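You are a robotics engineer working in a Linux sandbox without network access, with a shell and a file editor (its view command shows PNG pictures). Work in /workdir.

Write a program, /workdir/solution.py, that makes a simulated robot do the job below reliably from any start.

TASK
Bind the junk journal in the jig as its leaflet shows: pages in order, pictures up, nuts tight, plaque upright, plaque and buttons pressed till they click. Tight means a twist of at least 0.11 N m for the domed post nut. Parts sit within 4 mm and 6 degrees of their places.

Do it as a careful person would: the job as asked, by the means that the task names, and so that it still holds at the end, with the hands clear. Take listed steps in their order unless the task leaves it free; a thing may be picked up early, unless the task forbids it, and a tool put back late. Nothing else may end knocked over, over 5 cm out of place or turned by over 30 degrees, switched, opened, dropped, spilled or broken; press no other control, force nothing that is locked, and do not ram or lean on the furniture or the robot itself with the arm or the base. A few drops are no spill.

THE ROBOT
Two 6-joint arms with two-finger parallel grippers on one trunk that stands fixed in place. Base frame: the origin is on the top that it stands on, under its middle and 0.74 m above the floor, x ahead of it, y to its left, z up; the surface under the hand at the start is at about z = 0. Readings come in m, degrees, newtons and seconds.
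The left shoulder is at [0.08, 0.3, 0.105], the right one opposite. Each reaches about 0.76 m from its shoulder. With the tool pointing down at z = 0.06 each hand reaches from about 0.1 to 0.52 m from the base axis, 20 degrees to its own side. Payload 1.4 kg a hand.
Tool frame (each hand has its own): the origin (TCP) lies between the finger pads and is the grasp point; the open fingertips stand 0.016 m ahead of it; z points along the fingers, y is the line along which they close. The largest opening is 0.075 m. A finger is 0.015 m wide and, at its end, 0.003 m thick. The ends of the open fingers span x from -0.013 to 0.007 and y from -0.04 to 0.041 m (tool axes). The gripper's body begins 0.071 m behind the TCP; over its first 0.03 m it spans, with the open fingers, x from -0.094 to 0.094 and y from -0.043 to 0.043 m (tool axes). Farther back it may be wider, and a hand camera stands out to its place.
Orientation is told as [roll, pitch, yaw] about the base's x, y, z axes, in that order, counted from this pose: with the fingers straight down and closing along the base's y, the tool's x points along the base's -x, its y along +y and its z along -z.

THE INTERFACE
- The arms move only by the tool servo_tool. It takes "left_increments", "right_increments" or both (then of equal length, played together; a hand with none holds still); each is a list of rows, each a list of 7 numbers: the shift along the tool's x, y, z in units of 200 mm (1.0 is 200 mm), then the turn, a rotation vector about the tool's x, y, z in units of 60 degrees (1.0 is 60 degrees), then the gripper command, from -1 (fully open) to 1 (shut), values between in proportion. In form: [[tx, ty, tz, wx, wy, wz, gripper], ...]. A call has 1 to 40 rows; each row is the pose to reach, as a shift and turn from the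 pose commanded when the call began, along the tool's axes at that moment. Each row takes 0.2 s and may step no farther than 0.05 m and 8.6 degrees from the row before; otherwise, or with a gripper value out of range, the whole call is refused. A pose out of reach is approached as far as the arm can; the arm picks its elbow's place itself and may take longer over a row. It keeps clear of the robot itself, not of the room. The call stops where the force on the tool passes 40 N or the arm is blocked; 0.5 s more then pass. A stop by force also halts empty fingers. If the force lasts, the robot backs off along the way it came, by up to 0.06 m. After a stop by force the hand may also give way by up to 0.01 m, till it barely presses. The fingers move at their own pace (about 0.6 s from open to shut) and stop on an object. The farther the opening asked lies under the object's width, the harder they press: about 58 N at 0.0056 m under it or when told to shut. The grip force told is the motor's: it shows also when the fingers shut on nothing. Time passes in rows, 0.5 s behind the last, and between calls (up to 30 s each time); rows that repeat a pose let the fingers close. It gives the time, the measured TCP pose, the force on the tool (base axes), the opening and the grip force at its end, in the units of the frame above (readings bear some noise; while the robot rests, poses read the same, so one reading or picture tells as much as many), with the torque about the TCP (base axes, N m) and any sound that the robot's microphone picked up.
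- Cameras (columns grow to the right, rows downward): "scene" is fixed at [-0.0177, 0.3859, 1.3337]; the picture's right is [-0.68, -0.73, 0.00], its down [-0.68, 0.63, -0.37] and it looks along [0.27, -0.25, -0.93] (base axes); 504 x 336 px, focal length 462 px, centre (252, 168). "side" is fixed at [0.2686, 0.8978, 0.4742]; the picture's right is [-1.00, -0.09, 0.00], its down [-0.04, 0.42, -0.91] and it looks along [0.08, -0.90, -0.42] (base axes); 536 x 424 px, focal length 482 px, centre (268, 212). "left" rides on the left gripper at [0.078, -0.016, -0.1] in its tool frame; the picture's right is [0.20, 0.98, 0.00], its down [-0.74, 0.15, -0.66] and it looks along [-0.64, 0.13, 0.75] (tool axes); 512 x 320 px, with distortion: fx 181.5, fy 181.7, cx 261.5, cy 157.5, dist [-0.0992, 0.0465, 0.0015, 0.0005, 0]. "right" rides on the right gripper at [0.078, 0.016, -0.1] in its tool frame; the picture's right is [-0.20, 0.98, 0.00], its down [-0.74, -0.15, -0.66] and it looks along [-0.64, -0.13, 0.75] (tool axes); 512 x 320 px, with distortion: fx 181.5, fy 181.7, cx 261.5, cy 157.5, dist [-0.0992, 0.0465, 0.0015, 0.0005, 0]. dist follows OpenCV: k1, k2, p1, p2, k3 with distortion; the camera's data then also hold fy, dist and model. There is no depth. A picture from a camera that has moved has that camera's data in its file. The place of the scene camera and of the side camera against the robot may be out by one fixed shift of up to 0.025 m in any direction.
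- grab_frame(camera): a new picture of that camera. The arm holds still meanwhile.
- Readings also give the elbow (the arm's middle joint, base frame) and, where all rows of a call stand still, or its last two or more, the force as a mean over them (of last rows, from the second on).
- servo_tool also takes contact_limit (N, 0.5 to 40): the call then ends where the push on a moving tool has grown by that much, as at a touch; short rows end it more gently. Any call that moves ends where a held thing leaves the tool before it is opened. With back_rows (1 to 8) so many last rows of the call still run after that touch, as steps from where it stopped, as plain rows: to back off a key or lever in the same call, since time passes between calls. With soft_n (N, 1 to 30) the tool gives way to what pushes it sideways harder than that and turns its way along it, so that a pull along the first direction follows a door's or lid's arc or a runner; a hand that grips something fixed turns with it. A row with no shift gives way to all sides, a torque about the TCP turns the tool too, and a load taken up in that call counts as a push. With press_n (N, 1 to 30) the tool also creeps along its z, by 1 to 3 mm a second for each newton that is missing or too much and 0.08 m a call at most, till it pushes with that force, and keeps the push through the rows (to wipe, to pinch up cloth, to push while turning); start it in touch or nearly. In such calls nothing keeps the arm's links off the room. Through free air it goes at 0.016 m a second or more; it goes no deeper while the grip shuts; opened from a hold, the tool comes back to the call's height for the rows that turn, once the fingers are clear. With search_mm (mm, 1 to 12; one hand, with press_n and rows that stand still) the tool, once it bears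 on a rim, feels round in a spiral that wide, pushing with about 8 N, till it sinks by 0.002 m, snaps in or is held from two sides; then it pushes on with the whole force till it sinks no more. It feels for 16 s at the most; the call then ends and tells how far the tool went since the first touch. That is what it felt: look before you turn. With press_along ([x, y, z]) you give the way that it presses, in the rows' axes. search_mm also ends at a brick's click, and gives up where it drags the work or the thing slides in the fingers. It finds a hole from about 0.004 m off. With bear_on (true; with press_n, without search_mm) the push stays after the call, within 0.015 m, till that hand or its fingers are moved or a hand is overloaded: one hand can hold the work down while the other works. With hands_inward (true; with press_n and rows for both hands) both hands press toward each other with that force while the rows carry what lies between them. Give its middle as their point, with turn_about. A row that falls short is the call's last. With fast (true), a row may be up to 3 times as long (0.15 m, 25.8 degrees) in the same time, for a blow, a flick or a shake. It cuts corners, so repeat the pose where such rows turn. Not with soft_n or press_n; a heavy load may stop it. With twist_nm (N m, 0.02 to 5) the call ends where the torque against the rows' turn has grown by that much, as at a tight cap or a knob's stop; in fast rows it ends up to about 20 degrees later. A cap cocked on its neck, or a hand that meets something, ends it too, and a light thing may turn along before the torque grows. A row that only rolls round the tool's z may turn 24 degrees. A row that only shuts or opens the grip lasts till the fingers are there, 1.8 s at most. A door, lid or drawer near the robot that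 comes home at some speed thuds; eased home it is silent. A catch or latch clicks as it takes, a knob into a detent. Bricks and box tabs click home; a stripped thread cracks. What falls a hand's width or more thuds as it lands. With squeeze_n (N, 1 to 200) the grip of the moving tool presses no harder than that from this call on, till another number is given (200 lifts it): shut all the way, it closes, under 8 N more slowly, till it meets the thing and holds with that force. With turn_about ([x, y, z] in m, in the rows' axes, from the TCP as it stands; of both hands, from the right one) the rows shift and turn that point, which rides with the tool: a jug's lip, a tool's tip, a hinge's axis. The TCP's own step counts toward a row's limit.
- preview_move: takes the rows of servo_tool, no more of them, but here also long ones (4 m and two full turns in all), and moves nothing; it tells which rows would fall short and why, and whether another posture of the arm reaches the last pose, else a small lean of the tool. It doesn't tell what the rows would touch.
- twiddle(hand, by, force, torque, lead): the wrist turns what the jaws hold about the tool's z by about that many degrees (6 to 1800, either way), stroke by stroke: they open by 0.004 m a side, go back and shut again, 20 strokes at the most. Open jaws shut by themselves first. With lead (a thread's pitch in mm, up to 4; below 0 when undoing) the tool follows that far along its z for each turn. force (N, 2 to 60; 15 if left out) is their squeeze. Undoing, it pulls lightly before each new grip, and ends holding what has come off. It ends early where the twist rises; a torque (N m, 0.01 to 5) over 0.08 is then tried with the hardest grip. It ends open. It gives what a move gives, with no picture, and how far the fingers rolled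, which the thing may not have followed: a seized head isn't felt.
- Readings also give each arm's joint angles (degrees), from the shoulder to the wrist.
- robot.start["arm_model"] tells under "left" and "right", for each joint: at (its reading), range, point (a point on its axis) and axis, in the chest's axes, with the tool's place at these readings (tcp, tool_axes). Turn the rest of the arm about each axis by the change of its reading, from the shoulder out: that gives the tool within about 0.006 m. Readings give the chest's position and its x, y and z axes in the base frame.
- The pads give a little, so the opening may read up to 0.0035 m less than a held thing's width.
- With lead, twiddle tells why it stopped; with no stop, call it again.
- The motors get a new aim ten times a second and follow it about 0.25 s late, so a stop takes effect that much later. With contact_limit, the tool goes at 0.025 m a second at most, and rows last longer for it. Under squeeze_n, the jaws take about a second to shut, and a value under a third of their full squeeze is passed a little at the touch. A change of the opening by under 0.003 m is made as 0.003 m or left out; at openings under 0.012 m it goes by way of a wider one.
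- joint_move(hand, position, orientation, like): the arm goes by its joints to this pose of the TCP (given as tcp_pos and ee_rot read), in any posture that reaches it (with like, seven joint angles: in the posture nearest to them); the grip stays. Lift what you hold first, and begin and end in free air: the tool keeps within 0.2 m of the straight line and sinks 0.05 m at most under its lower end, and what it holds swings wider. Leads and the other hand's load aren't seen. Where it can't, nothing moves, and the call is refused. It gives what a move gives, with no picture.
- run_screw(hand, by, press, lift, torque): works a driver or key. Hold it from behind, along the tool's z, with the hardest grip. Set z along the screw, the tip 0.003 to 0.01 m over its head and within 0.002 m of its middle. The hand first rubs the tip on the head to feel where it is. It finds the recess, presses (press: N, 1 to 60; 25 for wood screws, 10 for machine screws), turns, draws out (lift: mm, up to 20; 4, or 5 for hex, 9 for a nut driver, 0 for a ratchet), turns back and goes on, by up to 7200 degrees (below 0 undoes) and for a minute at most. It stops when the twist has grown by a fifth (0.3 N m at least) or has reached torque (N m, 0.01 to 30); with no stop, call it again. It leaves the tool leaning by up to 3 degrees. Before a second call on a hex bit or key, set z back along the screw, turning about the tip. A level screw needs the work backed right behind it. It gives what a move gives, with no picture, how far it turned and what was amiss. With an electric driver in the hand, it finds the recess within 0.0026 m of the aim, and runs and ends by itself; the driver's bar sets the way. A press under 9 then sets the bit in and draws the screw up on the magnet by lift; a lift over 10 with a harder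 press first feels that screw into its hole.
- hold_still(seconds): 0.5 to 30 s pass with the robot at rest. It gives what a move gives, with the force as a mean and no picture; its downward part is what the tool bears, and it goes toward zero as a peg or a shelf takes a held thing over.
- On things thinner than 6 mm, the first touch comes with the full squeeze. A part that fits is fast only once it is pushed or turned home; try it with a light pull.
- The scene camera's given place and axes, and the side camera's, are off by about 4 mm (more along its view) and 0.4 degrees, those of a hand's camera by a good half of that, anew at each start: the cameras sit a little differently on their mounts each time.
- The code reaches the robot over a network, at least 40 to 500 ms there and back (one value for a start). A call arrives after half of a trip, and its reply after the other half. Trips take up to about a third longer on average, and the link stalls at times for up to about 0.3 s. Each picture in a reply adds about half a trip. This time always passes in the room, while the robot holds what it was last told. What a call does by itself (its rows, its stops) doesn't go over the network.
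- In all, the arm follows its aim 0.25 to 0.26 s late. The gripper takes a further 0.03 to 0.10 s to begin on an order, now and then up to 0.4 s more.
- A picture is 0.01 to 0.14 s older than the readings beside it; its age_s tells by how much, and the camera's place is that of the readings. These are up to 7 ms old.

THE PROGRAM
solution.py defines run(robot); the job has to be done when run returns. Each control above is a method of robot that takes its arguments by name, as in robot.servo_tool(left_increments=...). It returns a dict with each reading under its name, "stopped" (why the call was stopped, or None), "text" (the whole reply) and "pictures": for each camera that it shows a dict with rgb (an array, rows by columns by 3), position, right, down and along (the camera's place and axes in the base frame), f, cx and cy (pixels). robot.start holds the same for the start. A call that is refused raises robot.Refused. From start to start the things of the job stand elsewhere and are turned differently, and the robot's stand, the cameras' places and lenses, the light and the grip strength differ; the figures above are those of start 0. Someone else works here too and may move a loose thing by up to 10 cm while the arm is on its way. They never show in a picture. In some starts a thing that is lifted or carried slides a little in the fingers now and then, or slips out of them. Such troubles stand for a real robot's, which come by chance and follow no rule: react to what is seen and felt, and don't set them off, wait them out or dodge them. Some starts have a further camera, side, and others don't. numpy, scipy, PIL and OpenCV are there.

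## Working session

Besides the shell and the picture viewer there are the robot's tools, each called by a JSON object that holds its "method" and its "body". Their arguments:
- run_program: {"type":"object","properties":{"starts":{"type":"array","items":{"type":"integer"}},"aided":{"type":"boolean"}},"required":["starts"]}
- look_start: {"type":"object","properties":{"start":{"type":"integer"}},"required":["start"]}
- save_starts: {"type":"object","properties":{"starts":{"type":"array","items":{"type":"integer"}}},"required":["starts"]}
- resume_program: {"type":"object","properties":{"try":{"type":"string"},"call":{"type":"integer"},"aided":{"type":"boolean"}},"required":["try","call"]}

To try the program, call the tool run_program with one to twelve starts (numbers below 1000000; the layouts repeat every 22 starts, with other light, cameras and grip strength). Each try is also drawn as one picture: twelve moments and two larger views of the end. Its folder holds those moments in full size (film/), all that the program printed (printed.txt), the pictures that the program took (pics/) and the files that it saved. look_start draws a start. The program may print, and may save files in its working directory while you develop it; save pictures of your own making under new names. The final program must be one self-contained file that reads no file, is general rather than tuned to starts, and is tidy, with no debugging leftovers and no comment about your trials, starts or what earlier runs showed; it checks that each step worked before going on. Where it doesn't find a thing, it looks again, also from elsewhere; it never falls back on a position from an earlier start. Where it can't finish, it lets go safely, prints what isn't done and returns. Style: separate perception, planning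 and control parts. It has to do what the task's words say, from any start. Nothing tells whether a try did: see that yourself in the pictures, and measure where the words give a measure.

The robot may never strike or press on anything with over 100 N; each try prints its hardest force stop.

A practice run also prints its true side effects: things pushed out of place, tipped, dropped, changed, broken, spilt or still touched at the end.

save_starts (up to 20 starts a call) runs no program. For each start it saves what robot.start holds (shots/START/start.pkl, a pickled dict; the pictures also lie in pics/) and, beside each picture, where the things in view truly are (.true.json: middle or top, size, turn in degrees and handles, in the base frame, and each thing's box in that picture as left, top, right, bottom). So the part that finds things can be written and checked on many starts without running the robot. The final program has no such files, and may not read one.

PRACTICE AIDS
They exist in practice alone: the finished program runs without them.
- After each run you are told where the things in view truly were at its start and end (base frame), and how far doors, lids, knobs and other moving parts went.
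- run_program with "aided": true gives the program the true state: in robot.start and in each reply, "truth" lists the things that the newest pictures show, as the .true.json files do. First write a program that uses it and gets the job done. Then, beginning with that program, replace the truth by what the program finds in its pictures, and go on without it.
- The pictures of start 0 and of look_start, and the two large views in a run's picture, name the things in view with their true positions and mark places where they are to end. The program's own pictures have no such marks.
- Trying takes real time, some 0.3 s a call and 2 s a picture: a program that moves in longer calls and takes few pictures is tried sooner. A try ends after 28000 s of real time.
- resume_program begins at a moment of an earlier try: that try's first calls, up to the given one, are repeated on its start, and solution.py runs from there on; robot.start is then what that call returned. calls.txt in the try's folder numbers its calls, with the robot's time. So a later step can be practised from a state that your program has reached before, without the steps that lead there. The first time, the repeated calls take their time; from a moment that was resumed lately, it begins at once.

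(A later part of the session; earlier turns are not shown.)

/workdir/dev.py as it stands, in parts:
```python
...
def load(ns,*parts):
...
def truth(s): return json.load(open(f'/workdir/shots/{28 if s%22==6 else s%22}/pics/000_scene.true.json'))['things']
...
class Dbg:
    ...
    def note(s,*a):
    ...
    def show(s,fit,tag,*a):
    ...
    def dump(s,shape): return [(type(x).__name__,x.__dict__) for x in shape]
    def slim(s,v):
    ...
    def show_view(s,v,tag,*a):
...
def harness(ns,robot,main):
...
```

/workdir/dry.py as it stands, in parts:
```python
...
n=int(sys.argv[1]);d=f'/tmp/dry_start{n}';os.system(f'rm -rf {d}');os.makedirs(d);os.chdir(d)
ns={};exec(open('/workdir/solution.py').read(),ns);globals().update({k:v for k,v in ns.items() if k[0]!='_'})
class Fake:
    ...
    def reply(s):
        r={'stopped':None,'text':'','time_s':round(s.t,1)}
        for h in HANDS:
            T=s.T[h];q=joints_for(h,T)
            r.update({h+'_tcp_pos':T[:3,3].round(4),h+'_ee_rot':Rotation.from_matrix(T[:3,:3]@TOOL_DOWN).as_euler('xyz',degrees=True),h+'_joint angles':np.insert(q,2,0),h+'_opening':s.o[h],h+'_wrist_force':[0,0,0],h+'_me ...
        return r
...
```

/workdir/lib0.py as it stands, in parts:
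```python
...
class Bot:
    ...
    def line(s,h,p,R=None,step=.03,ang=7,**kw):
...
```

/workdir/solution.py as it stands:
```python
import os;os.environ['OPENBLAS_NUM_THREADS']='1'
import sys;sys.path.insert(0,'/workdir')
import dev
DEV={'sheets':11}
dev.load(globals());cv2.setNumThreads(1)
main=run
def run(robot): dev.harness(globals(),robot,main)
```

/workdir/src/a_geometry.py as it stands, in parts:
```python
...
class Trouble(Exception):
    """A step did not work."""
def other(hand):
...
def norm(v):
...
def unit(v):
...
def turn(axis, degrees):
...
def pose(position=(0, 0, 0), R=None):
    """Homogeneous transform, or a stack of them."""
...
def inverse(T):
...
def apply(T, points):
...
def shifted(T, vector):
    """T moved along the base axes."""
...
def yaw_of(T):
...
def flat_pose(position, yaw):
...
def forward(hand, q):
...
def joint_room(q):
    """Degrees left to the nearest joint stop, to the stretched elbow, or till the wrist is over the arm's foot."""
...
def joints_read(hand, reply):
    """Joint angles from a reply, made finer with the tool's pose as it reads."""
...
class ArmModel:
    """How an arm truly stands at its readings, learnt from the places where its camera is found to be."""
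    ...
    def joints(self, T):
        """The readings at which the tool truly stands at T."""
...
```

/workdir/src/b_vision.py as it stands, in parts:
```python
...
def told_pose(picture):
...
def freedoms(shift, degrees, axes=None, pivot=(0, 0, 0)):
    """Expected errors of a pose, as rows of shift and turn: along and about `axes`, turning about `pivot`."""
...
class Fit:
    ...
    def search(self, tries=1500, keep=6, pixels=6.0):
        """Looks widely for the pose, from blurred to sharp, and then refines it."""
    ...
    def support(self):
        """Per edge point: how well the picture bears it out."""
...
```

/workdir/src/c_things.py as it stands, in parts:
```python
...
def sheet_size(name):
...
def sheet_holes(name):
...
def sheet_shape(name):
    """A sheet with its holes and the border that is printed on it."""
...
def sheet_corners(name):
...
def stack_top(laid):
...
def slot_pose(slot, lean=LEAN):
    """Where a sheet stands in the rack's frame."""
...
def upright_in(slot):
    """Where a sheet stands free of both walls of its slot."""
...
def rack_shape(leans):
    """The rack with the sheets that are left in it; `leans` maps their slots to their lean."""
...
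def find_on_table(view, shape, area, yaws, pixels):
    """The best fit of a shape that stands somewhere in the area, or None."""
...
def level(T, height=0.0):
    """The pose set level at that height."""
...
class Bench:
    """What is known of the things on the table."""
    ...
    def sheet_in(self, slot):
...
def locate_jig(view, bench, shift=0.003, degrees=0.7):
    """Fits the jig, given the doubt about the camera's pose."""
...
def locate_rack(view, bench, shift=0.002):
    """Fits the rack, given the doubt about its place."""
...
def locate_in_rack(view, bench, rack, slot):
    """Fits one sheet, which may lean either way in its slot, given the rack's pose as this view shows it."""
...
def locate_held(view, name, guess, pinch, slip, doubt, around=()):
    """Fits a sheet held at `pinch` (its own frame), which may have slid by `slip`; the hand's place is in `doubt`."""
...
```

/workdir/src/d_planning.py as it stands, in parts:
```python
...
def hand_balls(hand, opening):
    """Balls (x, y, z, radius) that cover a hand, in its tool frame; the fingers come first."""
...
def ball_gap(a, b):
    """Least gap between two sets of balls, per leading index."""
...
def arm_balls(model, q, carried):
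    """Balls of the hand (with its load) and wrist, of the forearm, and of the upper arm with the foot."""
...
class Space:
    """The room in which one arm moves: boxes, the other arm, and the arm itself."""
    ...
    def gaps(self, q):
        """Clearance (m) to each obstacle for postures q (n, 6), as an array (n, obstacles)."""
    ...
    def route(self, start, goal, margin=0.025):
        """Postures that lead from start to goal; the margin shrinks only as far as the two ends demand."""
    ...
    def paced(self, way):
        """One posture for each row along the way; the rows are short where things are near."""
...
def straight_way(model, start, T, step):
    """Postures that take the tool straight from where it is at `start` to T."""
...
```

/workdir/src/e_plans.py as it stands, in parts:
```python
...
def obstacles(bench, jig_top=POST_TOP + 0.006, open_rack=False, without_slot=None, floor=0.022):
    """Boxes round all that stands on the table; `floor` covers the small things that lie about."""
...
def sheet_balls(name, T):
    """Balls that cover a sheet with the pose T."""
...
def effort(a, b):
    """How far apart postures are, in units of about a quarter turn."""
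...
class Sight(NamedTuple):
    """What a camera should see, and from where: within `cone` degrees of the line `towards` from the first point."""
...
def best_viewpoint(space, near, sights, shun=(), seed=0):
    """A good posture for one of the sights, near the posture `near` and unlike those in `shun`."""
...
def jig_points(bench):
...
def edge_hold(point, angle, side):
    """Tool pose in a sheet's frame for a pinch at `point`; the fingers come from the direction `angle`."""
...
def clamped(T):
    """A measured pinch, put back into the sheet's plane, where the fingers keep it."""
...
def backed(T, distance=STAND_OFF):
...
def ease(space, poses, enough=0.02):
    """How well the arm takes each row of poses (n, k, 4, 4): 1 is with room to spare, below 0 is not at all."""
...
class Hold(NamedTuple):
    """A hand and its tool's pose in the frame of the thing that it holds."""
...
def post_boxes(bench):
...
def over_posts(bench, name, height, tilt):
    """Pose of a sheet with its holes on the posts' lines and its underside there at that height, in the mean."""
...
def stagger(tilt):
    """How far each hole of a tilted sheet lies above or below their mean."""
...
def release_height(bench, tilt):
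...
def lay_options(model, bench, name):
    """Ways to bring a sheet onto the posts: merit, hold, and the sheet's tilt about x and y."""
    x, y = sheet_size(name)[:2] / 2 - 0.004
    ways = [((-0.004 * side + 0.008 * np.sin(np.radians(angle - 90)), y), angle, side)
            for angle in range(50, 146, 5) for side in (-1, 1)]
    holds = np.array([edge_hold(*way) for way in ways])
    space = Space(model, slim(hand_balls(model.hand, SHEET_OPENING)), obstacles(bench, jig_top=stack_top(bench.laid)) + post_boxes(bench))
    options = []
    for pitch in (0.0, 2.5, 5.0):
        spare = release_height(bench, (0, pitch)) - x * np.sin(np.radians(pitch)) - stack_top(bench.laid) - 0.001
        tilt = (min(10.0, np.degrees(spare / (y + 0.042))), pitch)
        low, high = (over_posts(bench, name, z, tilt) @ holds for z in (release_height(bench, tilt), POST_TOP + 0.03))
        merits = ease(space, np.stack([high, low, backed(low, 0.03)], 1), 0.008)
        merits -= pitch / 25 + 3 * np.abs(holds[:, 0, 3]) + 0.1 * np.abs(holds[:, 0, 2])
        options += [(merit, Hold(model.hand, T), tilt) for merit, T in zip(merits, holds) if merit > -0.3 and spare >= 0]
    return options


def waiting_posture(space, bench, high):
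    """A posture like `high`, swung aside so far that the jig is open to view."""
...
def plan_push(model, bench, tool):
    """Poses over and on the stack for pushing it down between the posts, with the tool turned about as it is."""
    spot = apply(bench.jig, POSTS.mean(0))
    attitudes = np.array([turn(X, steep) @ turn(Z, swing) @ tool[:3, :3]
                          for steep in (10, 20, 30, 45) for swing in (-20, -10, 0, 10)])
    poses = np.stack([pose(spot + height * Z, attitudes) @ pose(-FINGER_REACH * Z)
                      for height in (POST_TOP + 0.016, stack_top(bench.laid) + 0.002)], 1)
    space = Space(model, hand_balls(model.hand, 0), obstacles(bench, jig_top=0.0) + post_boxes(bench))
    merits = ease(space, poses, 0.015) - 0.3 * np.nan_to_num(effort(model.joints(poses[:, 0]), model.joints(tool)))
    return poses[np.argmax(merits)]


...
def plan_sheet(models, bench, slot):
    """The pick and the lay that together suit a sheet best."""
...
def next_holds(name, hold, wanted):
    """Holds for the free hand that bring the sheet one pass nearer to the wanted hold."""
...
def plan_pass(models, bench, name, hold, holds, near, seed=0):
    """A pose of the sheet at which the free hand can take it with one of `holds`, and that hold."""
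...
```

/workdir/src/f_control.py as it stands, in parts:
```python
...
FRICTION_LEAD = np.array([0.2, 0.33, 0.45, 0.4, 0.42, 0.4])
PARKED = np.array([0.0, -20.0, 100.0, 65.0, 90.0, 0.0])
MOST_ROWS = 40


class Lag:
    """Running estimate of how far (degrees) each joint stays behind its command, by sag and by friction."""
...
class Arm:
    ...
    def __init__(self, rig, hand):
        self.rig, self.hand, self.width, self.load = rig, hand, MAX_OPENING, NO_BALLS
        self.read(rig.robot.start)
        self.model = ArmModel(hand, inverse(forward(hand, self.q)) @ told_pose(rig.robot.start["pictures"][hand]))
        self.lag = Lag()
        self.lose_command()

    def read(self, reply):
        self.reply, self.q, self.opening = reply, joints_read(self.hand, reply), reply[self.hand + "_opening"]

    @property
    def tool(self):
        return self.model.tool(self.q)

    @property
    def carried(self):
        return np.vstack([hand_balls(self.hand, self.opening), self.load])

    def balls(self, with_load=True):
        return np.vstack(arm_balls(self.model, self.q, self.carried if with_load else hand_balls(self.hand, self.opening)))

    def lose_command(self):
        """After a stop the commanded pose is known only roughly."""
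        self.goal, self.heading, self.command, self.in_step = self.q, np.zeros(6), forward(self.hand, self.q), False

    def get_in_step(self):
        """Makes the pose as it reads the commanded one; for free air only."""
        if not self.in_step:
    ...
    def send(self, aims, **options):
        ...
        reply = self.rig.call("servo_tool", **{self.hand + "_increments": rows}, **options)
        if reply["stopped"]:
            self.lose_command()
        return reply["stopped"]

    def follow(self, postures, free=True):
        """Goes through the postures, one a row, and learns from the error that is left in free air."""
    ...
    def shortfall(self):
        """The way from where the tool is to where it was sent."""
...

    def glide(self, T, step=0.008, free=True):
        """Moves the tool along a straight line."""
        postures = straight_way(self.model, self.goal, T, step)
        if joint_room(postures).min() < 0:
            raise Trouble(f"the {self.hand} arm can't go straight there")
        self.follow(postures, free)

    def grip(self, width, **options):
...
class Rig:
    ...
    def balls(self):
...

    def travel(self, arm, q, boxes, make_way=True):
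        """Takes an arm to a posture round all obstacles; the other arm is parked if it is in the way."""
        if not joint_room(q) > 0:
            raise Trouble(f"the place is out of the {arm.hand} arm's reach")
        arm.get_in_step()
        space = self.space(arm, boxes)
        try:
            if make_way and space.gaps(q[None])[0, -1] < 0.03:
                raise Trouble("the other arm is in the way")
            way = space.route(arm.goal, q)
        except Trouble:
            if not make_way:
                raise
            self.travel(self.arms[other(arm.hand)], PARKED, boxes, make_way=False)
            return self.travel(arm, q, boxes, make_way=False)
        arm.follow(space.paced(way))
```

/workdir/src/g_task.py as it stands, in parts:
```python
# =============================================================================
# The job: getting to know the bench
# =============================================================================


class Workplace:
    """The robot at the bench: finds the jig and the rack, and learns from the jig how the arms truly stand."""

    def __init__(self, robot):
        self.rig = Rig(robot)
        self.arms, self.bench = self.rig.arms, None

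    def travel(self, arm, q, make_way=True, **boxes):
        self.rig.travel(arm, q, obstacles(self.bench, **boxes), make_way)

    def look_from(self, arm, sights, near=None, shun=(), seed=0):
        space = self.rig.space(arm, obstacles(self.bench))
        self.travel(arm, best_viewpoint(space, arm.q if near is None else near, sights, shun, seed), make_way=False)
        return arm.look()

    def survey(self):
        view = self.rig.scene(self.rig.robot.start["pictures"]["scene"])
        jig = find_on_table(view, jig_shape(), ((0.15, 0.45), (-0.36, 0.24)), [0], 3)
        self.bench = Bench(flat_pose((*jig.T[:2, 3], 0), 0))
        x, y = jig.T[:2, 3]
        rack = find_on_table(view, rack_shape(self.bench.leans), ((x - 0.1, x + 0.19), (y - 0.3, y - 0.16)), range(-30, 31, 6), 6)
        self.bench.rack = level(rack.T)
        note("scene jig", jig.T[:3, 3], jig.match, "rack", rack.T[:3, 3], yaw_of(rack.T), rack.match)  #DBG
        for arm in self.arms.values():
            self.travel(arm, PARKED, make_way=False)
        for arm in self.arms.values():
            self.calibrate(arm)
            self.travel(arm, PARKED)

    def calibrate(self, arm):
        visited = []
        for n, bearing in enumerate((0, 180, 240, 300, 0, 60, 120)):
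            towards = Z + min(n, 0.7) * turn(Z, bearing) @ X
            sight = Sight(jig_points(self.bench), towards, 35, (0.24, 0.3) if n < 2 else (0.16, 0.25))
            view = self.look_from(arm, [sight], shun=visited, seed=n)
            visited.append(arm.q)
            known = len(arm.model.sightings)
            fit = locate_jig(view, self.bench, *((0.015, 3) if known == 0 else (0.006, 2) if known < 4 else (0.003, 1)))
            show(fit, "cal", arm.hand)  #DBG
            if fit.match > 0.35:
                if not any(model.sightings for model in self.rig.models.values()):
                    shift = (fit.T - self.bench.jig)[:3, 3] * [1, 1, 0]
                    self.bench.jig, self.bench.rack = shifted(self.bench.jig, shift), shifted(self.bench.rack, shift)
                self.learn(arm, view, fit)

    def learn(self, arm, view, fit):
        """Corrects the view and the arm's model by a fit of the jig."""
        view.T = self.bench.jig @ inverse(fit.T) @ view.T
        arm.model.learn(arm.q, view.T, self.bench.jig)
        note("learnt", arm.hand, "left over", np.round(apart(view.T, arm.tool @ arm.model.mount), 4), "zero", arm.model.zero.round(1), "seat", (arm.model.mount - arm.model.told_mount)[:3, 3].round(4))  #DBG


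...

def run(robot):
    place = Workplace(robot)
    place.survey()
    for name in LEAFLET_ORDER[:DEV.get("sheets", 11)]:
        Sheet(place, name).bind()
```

```bash
cd /workdir; python3 - <<'E'
import re,glob,collections
for d in sorted(glob.glob('runs/01[23]_start*')):
    D=collections.defaultdict(list)
    for l in open(d+'/replies.txt'):
        m=re.search(r'^\d+ \w+ (\w+) .* o (\S+) (\S+) ',l)
        if m and float(m[3])>20: D[m[1]].append((float(m[2]),float(m[3])))
    for h,v in D.items():
        lo=[x for x in v if x[1]<51];hi=[x for x in v if x[1]>=51 and x[0]<.002]
        f=lambda a:(len(a),min(x[1] for x in a),max(x[1] for x in a),dict(collections.Counter(x[0] for x in a))) if a else None
        print(d[5:],h,'empty',f(lo),'page',f(hi))
E
grep -ho "\['.*" runs/01[0-3]*/replies.txt | cut -c1-90 | sort | uniq -c | sort -rn | head
```

```text
012_start0 left empty None page (13, 55.4, 58.2, {0.0004: 13})
012_start0 right empty None page (2, 57.0, 57.9, {0.0: 2})
012_start1 left empty None page (38, 56.7, 58.3, {0.0003: 38})
012_start1 right empty None page (4, 59.4, 60.2, {0.0: 4})
012_start7 right empty (5, 49.1, 49.7, {0.0: 5}) page (5, 51.4, 52.2, {0.0004: 5})
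012_start7 left empty (1, 50.8, 50.8, {0.0004: 1}) page (11, 51.0, 52.7, {0.0004: 11})
013_start0 left empty (40, 39.7, 42.9, {0.0: 40}) page (89, 54.3, 58.7, {0.0004: 89})
013_start0 right empty (23, 40.3, 44.5, {0.0: 23}) page (41, 57.7, 58.7, {0.0: 26, 0.0004: 15})
013_start1 left empty (24, 40.6, 42.1, {0.0: 24}) page (81, 56.3, 60.7, {0.0003: 76, 0.0006: 5})
013_start1 right empty (18, 45.2, 46.2, {0.0: 18}) page (12, 59.7, 60.7, {0.0: 12})
013_start25 left empty (4, 39.5, 40.3, {0.0: 4}) page (16, 54.5, 57.2, {0.0003: 16})
013_start25 right empty (3, 42.6, 43.3, {0.0: 3}) page (3, 57.0, 57.6, {0.0: 3})
013_start7 right empty (23, 37.6, 50.8, {0.0: 23}) page (50, 51.4, 52.7, {0.0004: 16, 0.0: 34})
013_start7 left empty (42, 35.2, 37.0, {0.0: 42}) page (83, 51.0, 52.7, {0.0004: 80, 0.0: 3})
      2 ['heard: thud']
      1 ['left hand out of reach, approached as far as the arm can: row 3 (row 3: the arm would me
      1 ['left hand out of reach, approached as far as the arm can: row 24 (row 24: joint 4 at its
```

```bash
cd /workdir; python3 - <<'E'
import re
p='src/f_control.py';s=open(p).read()
s=s.replace('''PARKED = np.array([0.0, -20.0, 100.0, 65.0, 90.0, 0.0])
''','''PARKED = np.array([0.0, -20.0, 100.0, 65.0, 90.0, 0.0])
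RESTS = np.array([[swing, *bend, 90.0, 0.0] for swing in range(-60, 61, 15)
                  for bend in (PARKED[1:4], (-45, 115, 75), (-35, 85, 80), (-60, 130, 50))])
''')
s=s.replace('''        self.lag = Lag()
        self.lose_command()
''','''        self.lag, self.empty_force = Lag(), 0.0
        self.lose_command()
''')
s=s.replace('''    def lose_command(self):''','''    @property
    def holding(self):
        """Shut on even a thin card, the fingers press harder than when they are shut on nothing."""
        force = self.reply[self.hand + "_gripper_force"]
        return force > (4 if self.opening > 0.002 else self.empty_force + 7)

    def feel_empty(self):
        self.grip(0.0)
        self.grip(0.0)
        self.empty_force = self.reply[self.hand + "_gripper_force"]

    def lose_command(self):''')
s=s.replace('''        if reply["stopped"]:
            self.lose_command()
        return reply["stopped"]
''','''        stopped = reply["stopped"] or ("out of reach" if "out of reach" in reply["text"] else None)
        if stopped:
            self.lose_command()
        return stopped
''')
s=s.replace('''    def glide(self, T, step=0.008, free=True):
        """Moves the tool along a straight line."""
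        postures = straight_way(self.model, self.goal, T, step)
        if joint_room(postures).min() < 0:
            raise Trouble(f"the {self.hand} arm can't go straight there")
        self.follow(postures, free)
''','''    def glide(self, *poses, step=0.008, free=True):
        """Moves the tool along straight lines through the poses."""
        postures = self.goal[None]
        for T in poses:
            postures = np.vstack([postures, straight_way(self.model, postures[-1], T, step)])
            if joint_room(postures[1:]).min() < min(0, joint_room(self.goal) - 0.5):
                raise Trouble(f"the {self.hand} arm can't go straight there")
        self.follow(postures[1:], free)

    def withdraw(self, distance):
        """Draws the hand back along its fingers as far as the joints allow."""
        postures = straight_way(self.model, self.goal, backed(self.tool, distance), 0.007)
        able = np.minimum.accumulate(joint_room(postures)) > 0
        if able.any():
            self.follow(postures[able])
''')
i=s.index('    def travel(self, arm, q, boxes')
s=s[:i]+'''    def travel(self, arm, q, boxes, make_way=True):
        """Takes an arm to a posture round all obstacles; if allowed, the other arm goes out of the way."""
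        if not joint_room(q) > 0:
            raise Trouble(f"the place is out of the {arm.hand} arm's reach")
        arm.get_in_step()
        if make_way:
            self.make_way(arm, q[None], boxes)
        try:
            way = self.space(arm, boxes).route(arm.goal, q)
        except Trouble:
            if not make_way:
                raise
            self.make_way(arm, np.linspace(arm.goal, q, 6), boxes, 0.12)
            way = self.space(arm, boxes).route(arm.goal, q)
        arm.follow(self.space(arm, boxes).paced(way))

    def make_way(self, arm, postures, boxes, gap=0.055):
        """Puts the other arm to rest elsewhere if it is nearer than `gap` to this arm in one of the postures."""
        idle = self.arms[other(arm.hand)]
        swept = np.concatenate(arm_balls(arm.model, postures, arm.carried), -2).reshape(-1, 4)
        if ball_gap(idle.balls(), swept) < gap:
            room = np.minimum(Space(idle.model, idle.carried, [], swept).gaps(RESTS)[:, -1], gap + 0.05)
            clearance = np.minimum(self.space(idle, boxes).clearance(RESTS), 0.04)
            self.travel(idle, RESTS[np.argmax(room + 5 * clearance - 0.02 * effort(RESTS, PARKED))], boxes, False)
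'''
open(p,'w').write(s)

p='src/g_task.py';s=open(p).read()
i=s.index('# ====',s.index('def learn(self, arm, view, fit)'))
head=s[:i]
head=head.replace('''        x, y = jig.T[:2, 3]
        rack = find_on_table(view, rack_shape(self.bench.leans), ((x - 0.1, x + 0.19), (y - 0.3, y - 0.16)), range(-30, 31, 6), 6)
        self.bench.rack = level(rack.T)
        note("scene jig", jig.T[:3, 3], jig.match, "rack", rack.T[:3, 3], yaw_of(rack.T), rack.match)  #DBG
        for arm in self.arms.values():
            self.travel(arm, PARKED, make_way=False)
        for arm in self.arms.values():
            self.calibrate(arm)
            self.travel(arm, PARKED)
''','''        x, y = jig.T[:2, 3]
        rack = find_on_table(view, rack_shape(self.bench.leans), ((x - 0.1, x + 0.19), (y - 0.3, y - 0.16)), range(-30, 31, 6), 6)
        self.bench.rack = level(rack.T)
        note("scene jig", jig.T[:3, 3], jig.match, "rack", rack.T[:3, 3], yaw_of(rack.T), rack.match)  #DBG
        for arm in self.arms.values():
            self.travel(arm, PARKED, make_way=False)
            arm.feel_empty()
        for arm in self.arms.values():
            self.calibrate(arm)
            self.travel(arm, PARKED)
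        self.find_rack()

    def find_rack(self):
        """Looks down on the rack, and searches round its last place if it isn't there."""
        bench, visited = self.bench, []
        points = apply(bench.rack, [0.1 * Z, *itertools.product((-0.13, 0.13), (-0.05, 0.05), (0.04, 0.16))])
        for n in range(4):
            arm = self.arms["left" if n == 2 else "right"]
            sights = [Sight(points, side * bench.rack[:3, 1] + 1.5 * Z, 25, (0.22 + 0.02 * n, 0.33)) for side in (-1, 1)]
            view = self.look_from(arm, sights, shun=visited, seed=n)
            visited.append(arm.q)
            fit = locate_rack(view, bench, 0.008)
            if fit.match < GOOD_MATCH + 0.1:
                area = [(middle - 0.11, middle + 0.11) for middle in bench.rack[:2, 3]]
                found = find_on_table(view, rack_shape(bench.leans), area, yaw_of(bench.rack) + np.arange(-30, 31, 5), 10)
                fit = max(fit, found or fit, key=lambda fit: fit.support.sum())
            show(fit, "findrack")  #DBG
            if fit.match > GOOD_MATCH:
                bench.rack = level(fit.T)
                return
        raise Trouble("the rack was not found")
''')
head=head.replace("if fit.match > 0.35:","if fit.match > GOOD_MATCH:")
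head=head.replace('''    def look_from(''','''    def make_way(self, arm, poses):
        self.rig.make_way(arm, arm.model.joints(np.array(poses)), obstacles(self.bench))

    def look_from(''')
head=head.replace('''class Workplace:''','''GOOD_MATCH = 0.3


class Workplace:''').replace("====\n\n\nGOOD","====\n\nGOOD")
open(p,'w').write(head.rstrip()+"\n")

open('src/h_sheets.py','w').write('''# =============================================================================
# The job: pages and cover
# =============================================================================


class Watch:
    """A hand that stands still over the jig, its camera's pose fixed by the jig itself."""

    def __init__(self, place, arm):
        view = arm.look()
        fit = locate_jig(view, place.bench)
        show(fit, "jig")  #DBG
        if fit.match > GOOD_MATCH - 0.08:
            place.learn(arm, view, fit)
        self.arm, self.drift = arm, view.T @ inverse(arm.tool @ arm.model.mount)

    def look(self):
        view = self.arm.look()
        view.T = self.drift @ view.T
        return view


class Sheet:
    """Brings one sheet from the rack onto the posts."""

    def __init__(self, place, name):
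        self.place, self.bench, self.arms, self.name = place, place.bench, place.arms, name
        self.slot = min(slot for slot in self.bench.leans if SLOTS[slot] == name)
        self.hold = None

    @property
    def holder(self):
        return self.arms[self.hold.hand]

    def taken(self, hold):
        self.hold = hold
        self.holder.load = sheet_balls(self.name, inverse(hold.T))

    def let_go(self, width):
        self.holder.grip(width)
        self.holder.load, self.hold = NO_BALLS, None

    def bind(self):
        (hold, way_out), (wanted, tilt) = plan_sheet(self.place.rig.models, self.bench, self.slot)
        self.pick(hold, way_out)
        while hold.hand != wanted.hand or not np.allclose(hold.T, wanted.T):
            hold = self.pass_on(next_holds(self.name, hold, wanted))
        self.lay(tilt)

    def pick(self, hold, way_out):
        arm, bench = self.arms[hold.hand], self.bench
        ready = backed(bench.sheet_in(self.slot) @ hold.T)
        arm.grip(SHEET_OPENING)
        self.place.make_way(arm, [ready, *(bench.rack @ upright_in(self.slot) @ T @ hold.T for T in (pose(), way_out))])
        self.place.travel(arm, arm.model.joints(ready), open_rack=True)
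        view = arm.look()
        rack = locate_rack(view, bench)
        show(rack, "rack")  #DBG
        fit = locate_in_rack(view, bench, rack.T, self.slot)
        show(fit, "slot", self.slot)  #DBG
        if min(rack.match, fit.match + 0.05) < GOOD_MATCH:
            raise Trouble(f"the {self.name} sheet isn't where it was")
        bench.rack, sheet = level(rack.T), fit.T
        arm.glide(backed(sheet @ hold.T, 0.03))
        arm.glide(sheet @ hold.T, step=0.005)
        arm.grip(0)
        if not arm.holding:
            raise Trouble(f"the fingers missed the {self.name} sheet")
        self.taken(Hold(arm.hand, clamped(inverse(sheet) @ arm.tool)))
        upright = rack.T @ upright_in(self.slot)
        self.draw_out(upright)
        del bench.leans[self.slot]
        arm.glide(upright @ way_out @ self.hold.T, step=0.012)
        show_view(arm.look(), "out")  #DBG

    def draw_out(self, upright):
        """Lifts the sheet from its slot, rocking it where it rubs, and never pulling hard enough to lift the rack."""
        arm = self.holder
        arm.glide(upright @ pose(0.002 * X) @ self.hold.T, step=0.004, free=False)
        rocks = 0
        while rocks < 8:
            risen = (inverse(upright) @ arm.tool @ inverse(self.hold.T))[0, 3]
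            note("risen", risen, "rocks", rocks)  #DBG
            if risen > SLOT_LIFT - 0.004:
                return
            lifted = upright @ pose((risen + 0.012) * X)
            twists = [1.5 + rocks / 3, -1.5 - rocks / 3, 0] if rocks else [0]
            arm.glide(*(lifted @ pose(R=turn(X, twist)) @ self.hold.T for twist in twists), step=0.003, free=False)
            rocks = rocks + 1 if norm(arm.shortfall) > 0.006 else 0
        raise Trouble(f"the {self.name} sheet sticks in its slot")

    def locate(self, view, slip, doubt):
        """Finds the held sheet in a picture, also if it has slid in the fingers."""
        guess, pinch = self.holder.tool @ inverse(clamped(self.hold.T)), self.hold.T[:3, 3]
        fit = locate_held(view, self.name, guess, pinch, slip, doubt)
        if fit.match < GOOD_MATCH + 0.1:
            fit = max(fit, locate_held(view, self.name, guess, pinch, 0.01, doubt), key=lambda fit: fit.match)
        show(fit, "held_" + self.name)  #DBG
        if fit.match < GOOD_MATCH - 0.05:
            raise Trouble(f"the {self.name} sheet isn't seen in the {self.hold.hand} hand")
        return fit.T

    def pass_on(self, holds):
        giver, taker = self.holder, self.arms[other(self.hold.hand)]
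        near = {hand: arm.q for hand, arm in self.arms.items()}
        sheet, hold = plan_pass(self.place.rig.models, self.bench, self.name, self.hold, holds, near)
        self.place.travel(giver, giver.model.joints(sheet @ self.hold.T))
        taker.grip(0.02)
        sheet = giver.tool @ inverse(self.hold.T)
        ready = taker.model.joints(backed(sheet @ hold.T))
        eye = unit((taker.model.tool(ready) @ taker.model.mount - sheet)[:3, 3])
        points = apply(sheet, [0 * Z, *sheet_corners(self.name)])
        sights = [Sight(points, eye + 1.5 * side * sheet[:3, 2], 25, (0.15, 0.22)) for side in (-1, 1)]
        sheet = self.locate(self.place.look_from(taker, sights, ready), 0.004, 0.002)
        self.taken(Hold(giver.hand, clamped(inverse(sheet) @ giver.tool)))
        self.place.travel(taker, taker.model.joints(backed(sheet @ hold.T)), make_way=False)
        taker.glide(sheet @ hold.T, step=0.006)
        taker.grip(0)
        if not taker.holding:
            raise Trouble(f"the {taker.hand} hand missed the {self.name} sheet")
        self.let_go(0.02)
        self.taken(Hold(taker.hand, clamped(inverse(sheet) @ taker.tool)))
        giver.withdraw(0.045)
        return hold

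    def over(self, height, tilt, aside=(0, 0)):
        """The tool's pose that has the holes on the posts' lines at that height."""
        return shifted(over_posts(self.bench, self.name, height, tilt), (*aside, 0)) @ self.hold.T

    def lay(self, tilt):
        layer = self.holder
        push = plan_push(layer.model, self.bench, self.over(POST_TOP + 0.005, tilt))
        watch = self.take_up_watch(tilt, push)
        self.thread(watch, tilt)
        self.let_go(0.01 + sheet_size(self.name)[2])
        layer.withdraw(0.032)
        layer.glide(shifted(layer.tool, 0.025 * Z))
        self.push_down(layer, watch, push)

    def take_up_watch(self, tilt, push):
        """Puts the free hand's camera over the posts, and then the sheet under it."""
        place, bench, layer, watcher = self.place, self.bench, self.holder, self.arms[other(self.hold.hand)]
        high, hover = POST_TOP + 0.03, POST_TOP + 0.005
        postures = layer.model.joints(np.array([self.over(high, tilt), self.over(hover, tilt), push[0]]))
        if not joint_room(postures).min() > 0:
            raise Trouble(f"the {self.name} sheet can't be brought over the posts in this hold")
        place.travel(layer, waiting_posture(Space(layer.model, layer.carried, obstacles(bench)), bench, postures[0]))
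        there = np.vstack([layer.balls()]
                          + [np.vstack(arm_balls(layer.model, q, hand_balls(layer.hand, 0.02))) for q in postures])
        points = apply(over_posts(bench, self.name, hover, tilt), [0.013 * Y, *POSTS, *POSTS, *sheet_corners(self.name)])
        sight = Sight(np.vstack([points, jig_points(bench)]), Z + 0.15 * Y, 12, (0.14, 0.22))
        space = Space(watcher.model, hand_balls(watcher.hand, 0), obstacles(bench, jig_top=high + 0.005), there)
        watcher.grip(0.0)
        place.travel(watcher, best_viewpoint(space, watcher.q, [sight]))
        watch = Watch(place, watcher)
        place.travel(layer, postures[0], make_way=False, jig_top=stack_top(bench.laid))
        return watch

    def holes(self, watch, slip=0.0015):
        """Where the held sheet's holes are, from the posts' feet."""
        sheet = self.locate(watch.look(), slip, 0.0012)
        self.taken(Hold(self.hold.hand, inverse(sheet) @ self.holder.tool))
        holes = apply(inverse(self.bench.jig) @ sheet, sheet_holes(self.name) - sheet_size(self.name)[2] / 2 * Z) - POSTS
        note("holes", (holes.ravel() * 1e3).round(1))  #DBG
        return holes

    def thread(self, watch, tilt):
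        """Lowers the sheet onto the posts, and stirs it round on their tips till both are through."""
        layer, hover, low = self.holder, POST_TOP + 0.004 + stagger(tilt), release_height(self.bench, tilt)
        self.holes(watch, 0.004)
        for _ in range(4):
            for _ in range(5):
                layer.glide(self.over(hover + 0.008, tilt), step=0.005)
                layer.glide(self.over(hover, tilt), step=0.002)
                if np.linalg.norm(self.holes(watch)[:, :2], axis=1).max() < 0.0011:
                    break
            for radius in (0, 0.0012, 0.002, 0.003):
                circle = [radius * turn(Z, angle)[:2, 1] for angle in range(0, 405, 45) if radius]
                layer.glide(*(self.over(low, tilt, aside) for aside in (*circle, (0, 0))), step=0.0015, free=False)
                holes = self.holes(watch)
                if holes[:, 2].max() < POST_TOP - 0.0025 and np.linalg.norm(holes[:, :2], axis=1).max() < 0.002:
                    return
        raise Trouble(f"the {self.name} sheet doesn't go onto the posts")

    def push_down(self, arm, watch, push):
        arm.grip(0.0)
        arm.glide(push[0])
        arm.glide(push[1], step=0.005, free=False)
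        note("push short", (arm.shortfall * 1e3).round(1))  #DBG
        short = -arm.shortfall[2]
        arm.glide(push[0])
        flat = over_posts(self.bench, self.name, stack_top(self.bench.laid), (0, 0))
        fit = Fit([watch.look()], sheet_shape(self.name), flat, freedoms((0.001, 0.001, 0.001), (0.5, 0.5, 0.7))).search(500)
        show(fit, "laid", self.name, (apply(inverse(self.bench.jig) @ fit.T, sheet_holes(self.name)) - POSTS).ravel() * 1000)  #DBG
        if short > 0.012:
            raise Trouble("not down")
        self.bench.laid.append(self.name)
''')
open('src/z_run.py','w').write('''def run(robot):
    place = Workplace(robot)
    place.survey()
    for name in LEAFLET_ORDER:
        Sheet(place, name).bind()
''')

s=open('dev.py').read()
s+='''
# ---- checkpoints: the program's state at a call, for resume_program
import io
class _P(pickle.Pickler):
    def __init__(s,f,ns,robot): super().__init__(f);s.ns=ns;s.robot=robot
    def persistent_id(s,o):
        if o is s.robot: return ('robot',)
        if isinstance(o,type) and s.ns.get(o.__name__) is o and o.__module__==s.ns['__name__']: return ('class',o.__name__)
class _U(pickle.Unpickler):
    def __init__(s,f,ns,robot): super().__init__(f);s.ns=ns;s.robot=robot
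    def persistent_load(s,p): return s.robot if p[0]=='robot' else s.ns[p[1]]
def save(ns,robot,state,tag):
    os.makedirs('ck',exist_ok=True)
    last=robot.last
    with open(f'ck/{tag}_{robot.calls}.pkl','wb') as f: _P(f,ns,robot).dump(state)
    ns['note']('checkpoint',tag,robot.calls)
def restore(ns,robot,run,tag):
    path=sorted(glob.glob(f'/workdir/runs/{run}/ck/{tag}_*.pkl'))[-1]
    if robot is not None and hasattr(robot,'calls'): robot.calls=int(re.search(r'_(\\d+).pkl',path)[1])
    return _U(open(path,'rb'),ns,robot).load()
'''
open('dev.py','w').write(s)
open('solution.py','w').write('''import os;os.environ['OPENBLAS_NUM_THREADS']='1'
import sys;sys.path.insert(0,'/workdir')
import dev
DEV={}
dev.load(globals());cv2.setNumThreads(1)
def main(robot):
    place = Workplace(robot)
    place.survey()
    for n,name in enumerate(LEAFLET_ORDER):
        dev.save(globals(),robot,place,f's{n}')
        Sheet(place, name).bind()
    dev.save(globals(),robot,place,'s11')
def run(robot): dev.harness(globals(),robot,main)
''')
E
sed -i "s/'_gripper_force':0}/'_gripper_force':(0 if s.o[h]>1e-6 else 58 if s.t>40 else 40)}/" dry.py; for n in 0 11 7; do python3 dry.py $n; done 2>&1 | tail; tail -12 /tmp/dry_start11/log.txt | cut -c1-170
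```

```text
KeyError: '__name__'
calls 42 t 81.9 cpu 7
KeyError: '__name__'
calls 41 t 79.00000000000001 cpu 7
KeyError: '__name__'
calls 40 t 84.10000000000001 cpu 7
  File "/workdir/dev.py", line 91, in harness
    try: main(robot)
         ~~~~^^^^^^^
  File "<string>", line 10, in main
  File "/workdir/dev.py", line 109, in save
    with open(f'ck/{tag}_{robot.calls}.pkl','wb') as f: _P(f,ns,robot).dump(state)
                                                        ~~~~~~~~~~~~~~~~~~~^^^^^^^
  File "/workdir/dev.py", line 102, in persistent_id
    if isinstance(o,type) and s.ns.get(o.__name__) is o and o.__module__==s.ns['__name__']: return ('class',o.__name__)
                                                                          ~~~~^^^^^^^^^^^^
KeyError: '__name__'
```

```bash
cd /workdir; sed -i "s/ and o.__module__==s.ns\['__name__'\]: return/ and not o.__module__.startswith(('scipy','numpy')): return/" dev.py; (for n in 0 7; do python3 dry.py $n; done) & python3 dry.py 11; wait; tail -12 /tmp/dry_start11/log.txt | cut -c1-170
```

```text
Trouble: the yellow sheet can't be brought over the posts in this hold
calls 402 t 784.6 cpu 24
calls 515 t 969.5999999999968 cpu 31
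calls 540 t 1151.0999999999985 cpu 37
    try: main(robot)
         ~~~~^^^^^^^
  File "<string>", line 11, in main
  File "/workdir/src/h_sheets.py", line 48, in bind
    self.lay(tilt)
    ~~~~~~~~^^^^^^
  File "/workdir/src/h_sheets.py", line 133, in lay
    watch = self.take_up_watch(tilt, push)
  File "/workdir/src/h_sheets.py", line 146, in take_up_watch
    raise Trouble(f"the {self.name} sheet can't be brought over the posts in this hold")
Trouble: the yellow sheet can't be brought over the posts in this hold
```

```bash
cd /workdir; cat t11.py | head -20; cat > t16.py <<'E'
import os;os.environ['OPENBLAS_NUM_THREADS']='1'
import dev,pickle,numpy as np
DEV={};dev.load(globals())
J=pickle.load(open('/tmp/jigs.pkl','rb'))
def models():
    st=pickle.load(open('shots/0/start.pkl','rb'))
    return {h:ArmModel(h,inverse(forward(h,joints_read(h,st)))@told_pose(st['pictures'][h])) for h in HANDS}
M=models()
def bench_of(s):
    j=J[s] if s in J else J[28]
    b=Bench(flat_pose((j[0],j[1],0),0) if np.ndim(j)==1 else level(j))
    P=[t for t in dev.truth(s) if t['name'] in('blue card page',)][0]
    yaw=P['yaw']+90;T=flat_pose(P['centre'],yaw)@pose(-slot_pose(6)[:3,3]);b.rack=level(T);return b
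if __name__=='__main__':
  for s in range(22):
    b=bench_of(s);out=[]
    for n in (0,10):
        b.laid=LEAFLET_ORDER[:n];name=LEAFLET_ORDER[n]
        o=sorted((o for h in HANDS for o in lay_options(M[h],b,name)),key=lambda o:-o[0])
        m,h,tilt=o[0];hover=over_posts(b,name,POST_TOP+.005,tilt)@h.T;push=plan_push(M[h.hand],b,hover)
        q=M[h.hand].joints(np.array([over_posts(b,name,POST_TOP+.03,tilt)@h.T,hover,*push]))
        out.append(f"{m:.2f} {h.hand[0]} t{np.round(tilt,0)} room{joint_room(q).round(0)} q{q[1].round(0)}")
    print(s,b.jig[:2,3].round(3),*out)
E
python3 t16.py; cp /tmp/jigs.pkl /workdir/jigs.pkl
```

```text
import dev,pickle,time,sys;dev.load(globals())
JG=pickle.load(open('/tmp/jigs.pkl','rb'));st=pickle.load(open('shots/0/start.pkl','rb'))
M={h:ArmModel(h,inverse(forward(h,joints_read(h,st)))@told_pose(st['pictures'][h])) for h in HANDS}
def bench_of(s):
    b=Bench(pose([*JG[s][:2],0]));P=sorted([t for t in dev.truth(s) if 'page' in t['name']],key=lambda t:t['centre'][2]);b.rack=flat_pose([*P[5]['centre'][:2],0],P[5]['yaw']+90)@pose([-.007,0,0]);return b
def ds(G): return f"{G[0,3]*1e3:.0f},{G[1,3]*1e3:.0f}@{np.degrees(np.arctan2(-G[1,2],-G[0,2])):.0f}{'+' if G[2,1]<0 else '-'}"
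if __name__=='__main__':
  for s in JG:
    b=bench_of(s);o=f'{s:2d}';t=time.time()
    for n,name in enumerate(LEAFLET_ORDER):
        slot=min(k for k in b.leans if SLOTS[k]==name)
        if n in(0,1,2,10):
            o+=f' |{slot} '
            try:
                (H,ex),(W,tilt)=plan_sheet(M,b,slot);q=M[W.hand].joints(over_posts(b,name,.066,tilt)@W.T)
                o+=f'{H.hand[0]}{ds(H.T)}'
                while H.hand!=W.hand or apart(H.T,W.T)[0]>1e-6:
                    T,H=plan_pass(M,b,name,H,next_holds(name,H,W),{'left':np.array([20,10,100,30,90,0]),'right':np.array([30,10,100,30,90,0])});o+='>'
                o+=f'{W.hand[0]}{ds(W.T)} {tilt[0]:.0f}/{tilt[1]:.0f}({joint_room(q):.0f})'
            except Trouble as e: o+=' !'+str(e)[:8]
0 [0.324 0.14 ] 0.90 l t[10.  0.] room[15. 13. 25. 19.] q[-13.   6. 162. -51.  20.  60.] 0.66 l t[7. 0.] room[13. 12. 18. 15.] q[-13.  12. 163. -64.  18.  67.]
1 [0.216 0.042] 0.79 l t[10.  0.] room[13. 10. 22. 17.] q[ 14.  -1. 165. -38.  17.  55.] 0.48 l t[7. 0.] room[10.  8. 19. 16.] q[ 13.   4. 167. -53.  15.  63.]
2 [0.32  0.146] 0.80 l t[10.  0.] room[15. 13. 25. 19.] q[-14.   5. 162. -48.  18.  57.] 0.55 l t[7. 0.] room[13. 12. 18. 15.] q[-15.  11. 163. -62.  16.  65.]
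3 [0.322 0.141] 0.88 l t[10.  0.] room[15. 13. 25. 19.] q[-13.   6. 162. -51.  19.  59.] 0.64 l t[7. 0.] room[13. 12. 18. 15.] q[-14.  11. 163. -64.  18.  67.]
4 [0.272 0.095] 0.71 l t[10.  0.] room[14. 13. 21. 17.] q[ -3.   0. 162. -34.  16.  50.] 0.39 l t[7. 0.] room[12. 10. 26. 22.] q[ -3.   5. 165. -49.  14.  58.]
5 [0.321 0.143] 0.85 l t[10.  0.] room[15. 13. 25. 19.] q[-13.   6. 162. -50.  19.  59.] 0.60 l t[7. 0.] room[13. 11. 18. 15.] q[-14.  11. 164. -63.  17.  66.]
6 [ 0.323 -0.258] 1.18 l t[10.  0.] room[22. 22. 16. 16.] q[ 57.  37. 117. -52.  58. -96.] 1.10 l t[7. 0.] room[34. 34. 43. 43.] q[ 49.  46. 103. -49.  49.  84.]
7 [ 0.317 -0.258] 1.18 l t[10.  0.] room[36. 36. 44. 44.] q[ 50.  44. 103. -44.  50.  82.] 1.10 l t[7. 0.] room[24. 24. 18. 18.] q[ 58.  38. 118. -59.  58. -94.]
8 [0.323 0.147] 0.80 l t[10.  0.] room[16. 14. 26. 20.] q[-15.   6. 161. -48.  18.  57.] 0.54 l t[7. 0.] room[14. 12. 19. 16.] q[-15.  11. 163. -61.  16.  65.]
9 [0.318 0.145] 0.80 l t[10.  0.] room[14. 12. 25. 19.] q[-14.   5. 163. -49.  18.  58.] 0.55 l t[7. 0.] room[12. 11. 18. 15.] q[-15.  10. 164. -62.  17.  65.]
10 [0.271 0.095] 0.71 l t[10.  0.] room[14. 13. 21. 17.] q[ -3.  -0. 162. -34.  16.  50.] 0.39 l t[7. 0.] room[12. 10. 26. 22.] q[ -3.   5. 165. -49.  14.  58.]
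11 [0.271 0.145] 0.51 l t[10.  0.] room[ 8.  8. 28. 23.] q[-17.  -1. 154.   8.  10.  16.] -0.09 l t[7. 0.] room[ 1.  1. -4.  1.] q[-18.  19. 145.  77.  15. 117.]
12 [0.27  0.092] 0.73 l t[10.  0.] room[14. 12. 22. 17.] q[ -2.  -0. 163. -36.  16.  52.] 0.41 l t[7. 0.] room[12. 10. 19. 16.] q[ -3.   5. 165. -51.  14.  60.]
13 [0.321 0.042] 1.16 l t[10.  0.] room[19. 19. 23. 19.] q[  9.  14. 150. -46.  21.  62.] 1.08 l t[7. 0.] room[21. 20. 17. 14.] q[  9.  18. 155. -66.  25.  73.]
14 [ 0.322 -0.16 ] 1.18 l t[10.  0.] room[39. 38. 45. 45.] q[ 40.  34. 122. -50.  41.  78.] 1.10 l t[7. 0.] room[22. 21. 18. 18.] q[ 48.  29. 138. -67.  49. -96.]
15 [ 0.324 -0.255] 1.18 l t[10.  0.] room[22. 22. 16. 16.] q[ 57.  37. 117. -52.  58. -96.] 1.10 l t[7. 0.] room[23. 23. 17. 17.] q[ 57.  39. 118. -58.  57. -95.]
16 [0.323 0.04 ] 1.16 l t[10.  0.] room[20. 20. 23. 20.] q[  9.  15. 149. -46.  22.  62.] 1.08 l t[7. 0.] room[21. 20. 17. 14.] q[  9.  18. 155. -66.  25.  73.]
17 [0.323 0.143] 0.87 l t[10.  0.] room[15. 13. 25. 20.] q[-13.   6. 162. -50.  19.  59.] 0.62 l t[7. 0.] room[13. 12. 18. 15.] q[-14.  11. 163. -63.  17.  66.]
18 [0.321 0.142] 0.86 l t[10.  0.] room[15. 13. 25. 19.] q[-13.   6. 162. -50.  19.  59.] 0.61 l t[7. 0.] room[13. 12. 18. 15.] q[-14.  11. 163. -63.  17.  66.]
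19 [0.323 0.042] 1.16 l t[10.  0.] room[19. 19. 24. 20.] q[  9.  15. 149. -46.  21.  62.] 1.08 l t[7. 0.] room[22. 21. 17. 15.] q[  9.  18. 154. -66.  25.  73.]
20 [0.27  0.091] 0.74 l t[10.  0.] room[14. 12. 22. 17.] q[ -2.   0. 163. -37.  17.  52.] 0.43 l t[7. 0.] room[11. 10. 19. 16.] q[ -2.   5. 165. -52.  14.  60.]
21 [0.322 0.146] 0.81 l t[10.  0.] room[15. 13. 25. 20.] q[-14.   6. 162. -49.  18.  58.] 0.56 l t[7. 0.] room[13. 12. 19. 15.] q[-15.  11. 163. -62.  17.  65.]
```

```bash
cd /workdir; cat > t17.py <<'E'
from t16 import *
def opts(model,bench,name,edge):
    x, y = sheet_size(name)[:2] / 2 - 0.004
    if edge=='L': ways=[((a,y),angle,side) for a in(-.016,-.008,0,.008,.016,.024,.056,.062) for angle in range(50,151,5) for side in(-1,1)]
    if edge=='R': ways=[((a,-y),-angle,side) for a in(-.06,-.03,0,.03,.06) for angle in range(50,161,10) for side in(-1,1)]
    if edge=='N': ways=[((-x,b),angle,side) for b in(-.04,-.02,0,.02) for angle in range(120,241,10) for side in(-1,1)]
    holds=np.array([edge_hold(*w) for w in ways])
    space = Space(model, slim(hand_balls(model.hand, SHEET_OPENING)), obstacles(bench, jig_top=stack_top(bench.laid)) + post_boxes(bench))
    o=[]
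    for tilt in {'L':[(7,0),(5,0),(3,0),(5,2.5)],'R':[(-5,0),(-8,0),(-5,3)],'N':[(0,3),(0,5),(-4,5)]}[edge]:
        low, high = (over_posts(bench, name, z, tilt) @ holds for z in (release_height(bench, tilt), POST_TOP + 0.03))
        m = ease(space, np.stack([high, low, backed(low, 0.03)], 1), 0.008);k=np.argmax(m)
        o.append((m[k],tilt,ways[k],model.joints(low[k])))
    return max(o,key=lambda t:t[0])
for s in (11,4,1,0):
    b=bench_of(s)
    for n in (3,10):
        b.laid=LEAFLET_ORDER[:n];name=LEAFLET_ORDER[n]
        if n==10: b.leans={}
        for h,e in (('left','L'),('left','N'),('right','R'),('right','N')):
            m,t,w,q=opts(M[h],b,name,e)
            if m>0: print(s,name,h,e,round(m,2),t,np.round(w[0],3),w[1:],q.round(0))
E
python3 t17.py
```

```text
11 green left L 0.71 (7, 0) [0.062 0.044] (120, 1) [-14.  18. 161. -69.  18.  67.]
11 green right R 0.58 (-8, 0) [ 0.    -0.044] (-130, 1) [ 77.  30. 143. -76. 117. -92.]
11 cover left L 0.69 (7, 0) [0.062 0.047] (120, 1) [-14.  17. 161. -67.  17.  67.]
11 cover right R 1.2 (-8, 0) [-0.06  -0.047] (-70, 1) [ 54.  20. 150. -67.  35. -98.]
11 cover right N 0.31 (-4, 5) [-0.067 -0.02 ] (230, -1) [ 75.  26. 152. -81. 114.  94.]
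4 green left L 1.08 (7, 0) [0.062 0.044] (115, 1) [ -2.  21. 160. -75.  24.  73.]
4 cover left L 1.1 (7, 0) [0.062 0.047] (115, 1) [ -2.  19. 160. -73.  24.  72.]
4 cover right R 1.2 (-8, 0) [-0.06  -0.047] (-80, -1) [ 41.  22. 147. -64.  32.  78.]
1 green left L 1.05 (7, 0) [0.062 0.044] (100, 1) [ 10.  19. 161. -70.  21.  71.]
1 cover left L 1.01 (7, 0) [0.062 0.047] (100, 1) [ 10.  17. 161. -69.  21.  71.]
1 cover right R 1.2 (-8, 0) [-0.03  -0.047] (-80, -1) [ 36.  14. 159. -66.  27.  75.]
0 green left L 1.06 (7, 0) [0.062 0.044] (120, 1) [-10.  25. 150. -67.  21.  70.]
0 green right R 0.67 (-5, 3) [-0.06  -0.044] (-160, -1) [ 78.  29. 145. -75. 148.  94.]
0 green right N 1.11 (-4, 5) [-0.064 -0.02 ] (210, -1) [ 75.  29. 144. -74. 135.  95.]
0 cover left L 1.11 (7, 0) [0.062 0.047] (125, 1) [-10.  23. 153. -74.  26.  74.]
0 cover right R 1.2 (-8, 0) [-0.06  -0.047] (-80, -1) [ 41.  31. 130. -55.  32.  79.]
0 cover right N 1.15 (-4, 5) [-0.067 -0.02 ] (210, -1) [ 76.  28. 144. -73. 135.  95.]
```

```bash
cd /workdir; python3 - <<'E'
p='src/e_plans.py';s=open(p).read()
s=s.replace('''    ways = [((-0.004 * side + 0.008 * np.sin(np.radians(angle - 90)), y), angle, side)
            for angle in range(50, 146, 5) for side in (-1, 1)]
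''','''    ways = [((along - 0.004 * side + 0.008 * np.sin(np.radians(angle - 90)), y), angle, side)
            for along in (0, 0.012) for angle in range(50, 146, 5) for side in (-1, 1)]
    ways += [((0.059, y), angle, 1) for angle in range(90, 126, 5)]
''')
s=s.replace("merits -= pitch / 25 + 3 * np.abs(holds[:, 0, 3])","merits -= pitch / 25 + 7 * np.abs(holds[:, 0, 3])")
s=s.replace("for steep in (10, 20, 30, 45) for swing in (-20, -10, 0, 10)])","for steep in (10, 20, 30, 45, 60) for swing in (-20, -10, 0, 10, 20)])")
open(p,'w').write(s)
p='src/h_sheets.py';s=open(p).read()
s=s.replace('''        arm.grip(0.0)
        arm.glide(push[0])
        arm.glide(push[1], step''','''        arm.grip(0.0)
        self.place.travel(arm, arm.model.joints(push[0]), make_way=False, jig_top=POST_TOP)
        arm.glide(push[1], step''')
open(p,'w').write(s)
E
sed -i 's/t{np.round(tilt,0)}/x{h.T[0,3]:.3f} t{np.round(tilt,0)}/' t16.py; python3 t16.py | awk 'NR==1||NR==2||NR==3||NR==5||NR==12'; python3 dry.py 11
```

```text
0 [0.324 0.14 ] 0.90 l x-0.000 t[10.  0.] room[15. 13. 25. 19.] q[-13.   6. 162. -51.  20.  60.] 0.66 l x-0.000 t[7. 0.] room[13. 12. 18. 15.] q[-13.  12. 163. -64.  18.  67.]
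1 [0.216 0.042] 0.78 l x-0.004 t[10.  0.] room[13. 10. 22. 17.] q[ 14.  -1. 165. -38.  17.  55.] 0.58 l x0.059 t[7. 0.] room[15. 14. 19. 16.] q[ 10.  13. 161. -65.  21.  71.]
2 [0.32  0.146] 0.80 l x-0.000 t[10.  0.] room[15. 13. 25. 19.] q[-14.   5. 162. -48.  18.  57.] 0.64 l x0.059 t[7. 0.] room[21. 18. 26. 26.] q[-11.  19. 154. -70.  24.  73.]
4 [0.272 0.095] 0.73 l x0.059 t[10.  0.] room[18. 16. 28. 22.] q[ -2.  10. 159. -58.  25.  66.] 0.60 l x0.059 t[7. 0.] room[16. 15. 26. 22.] q[ -2.  15. 160. -69.  24.  72.]
11 [0.271 0.145] 0.55 l x0.011 t[10.  0.] room[ 8.  8. 28. 23.] q[-16.   1. 153.   2.  10.  21.] 0.21 l x0.059 t[7. 0.] room[15. 14. 24. 24.] q[-14.  12. 161. -62.  17.  66.]
calls 581 t 1181.6999999999991 cpu 38
```

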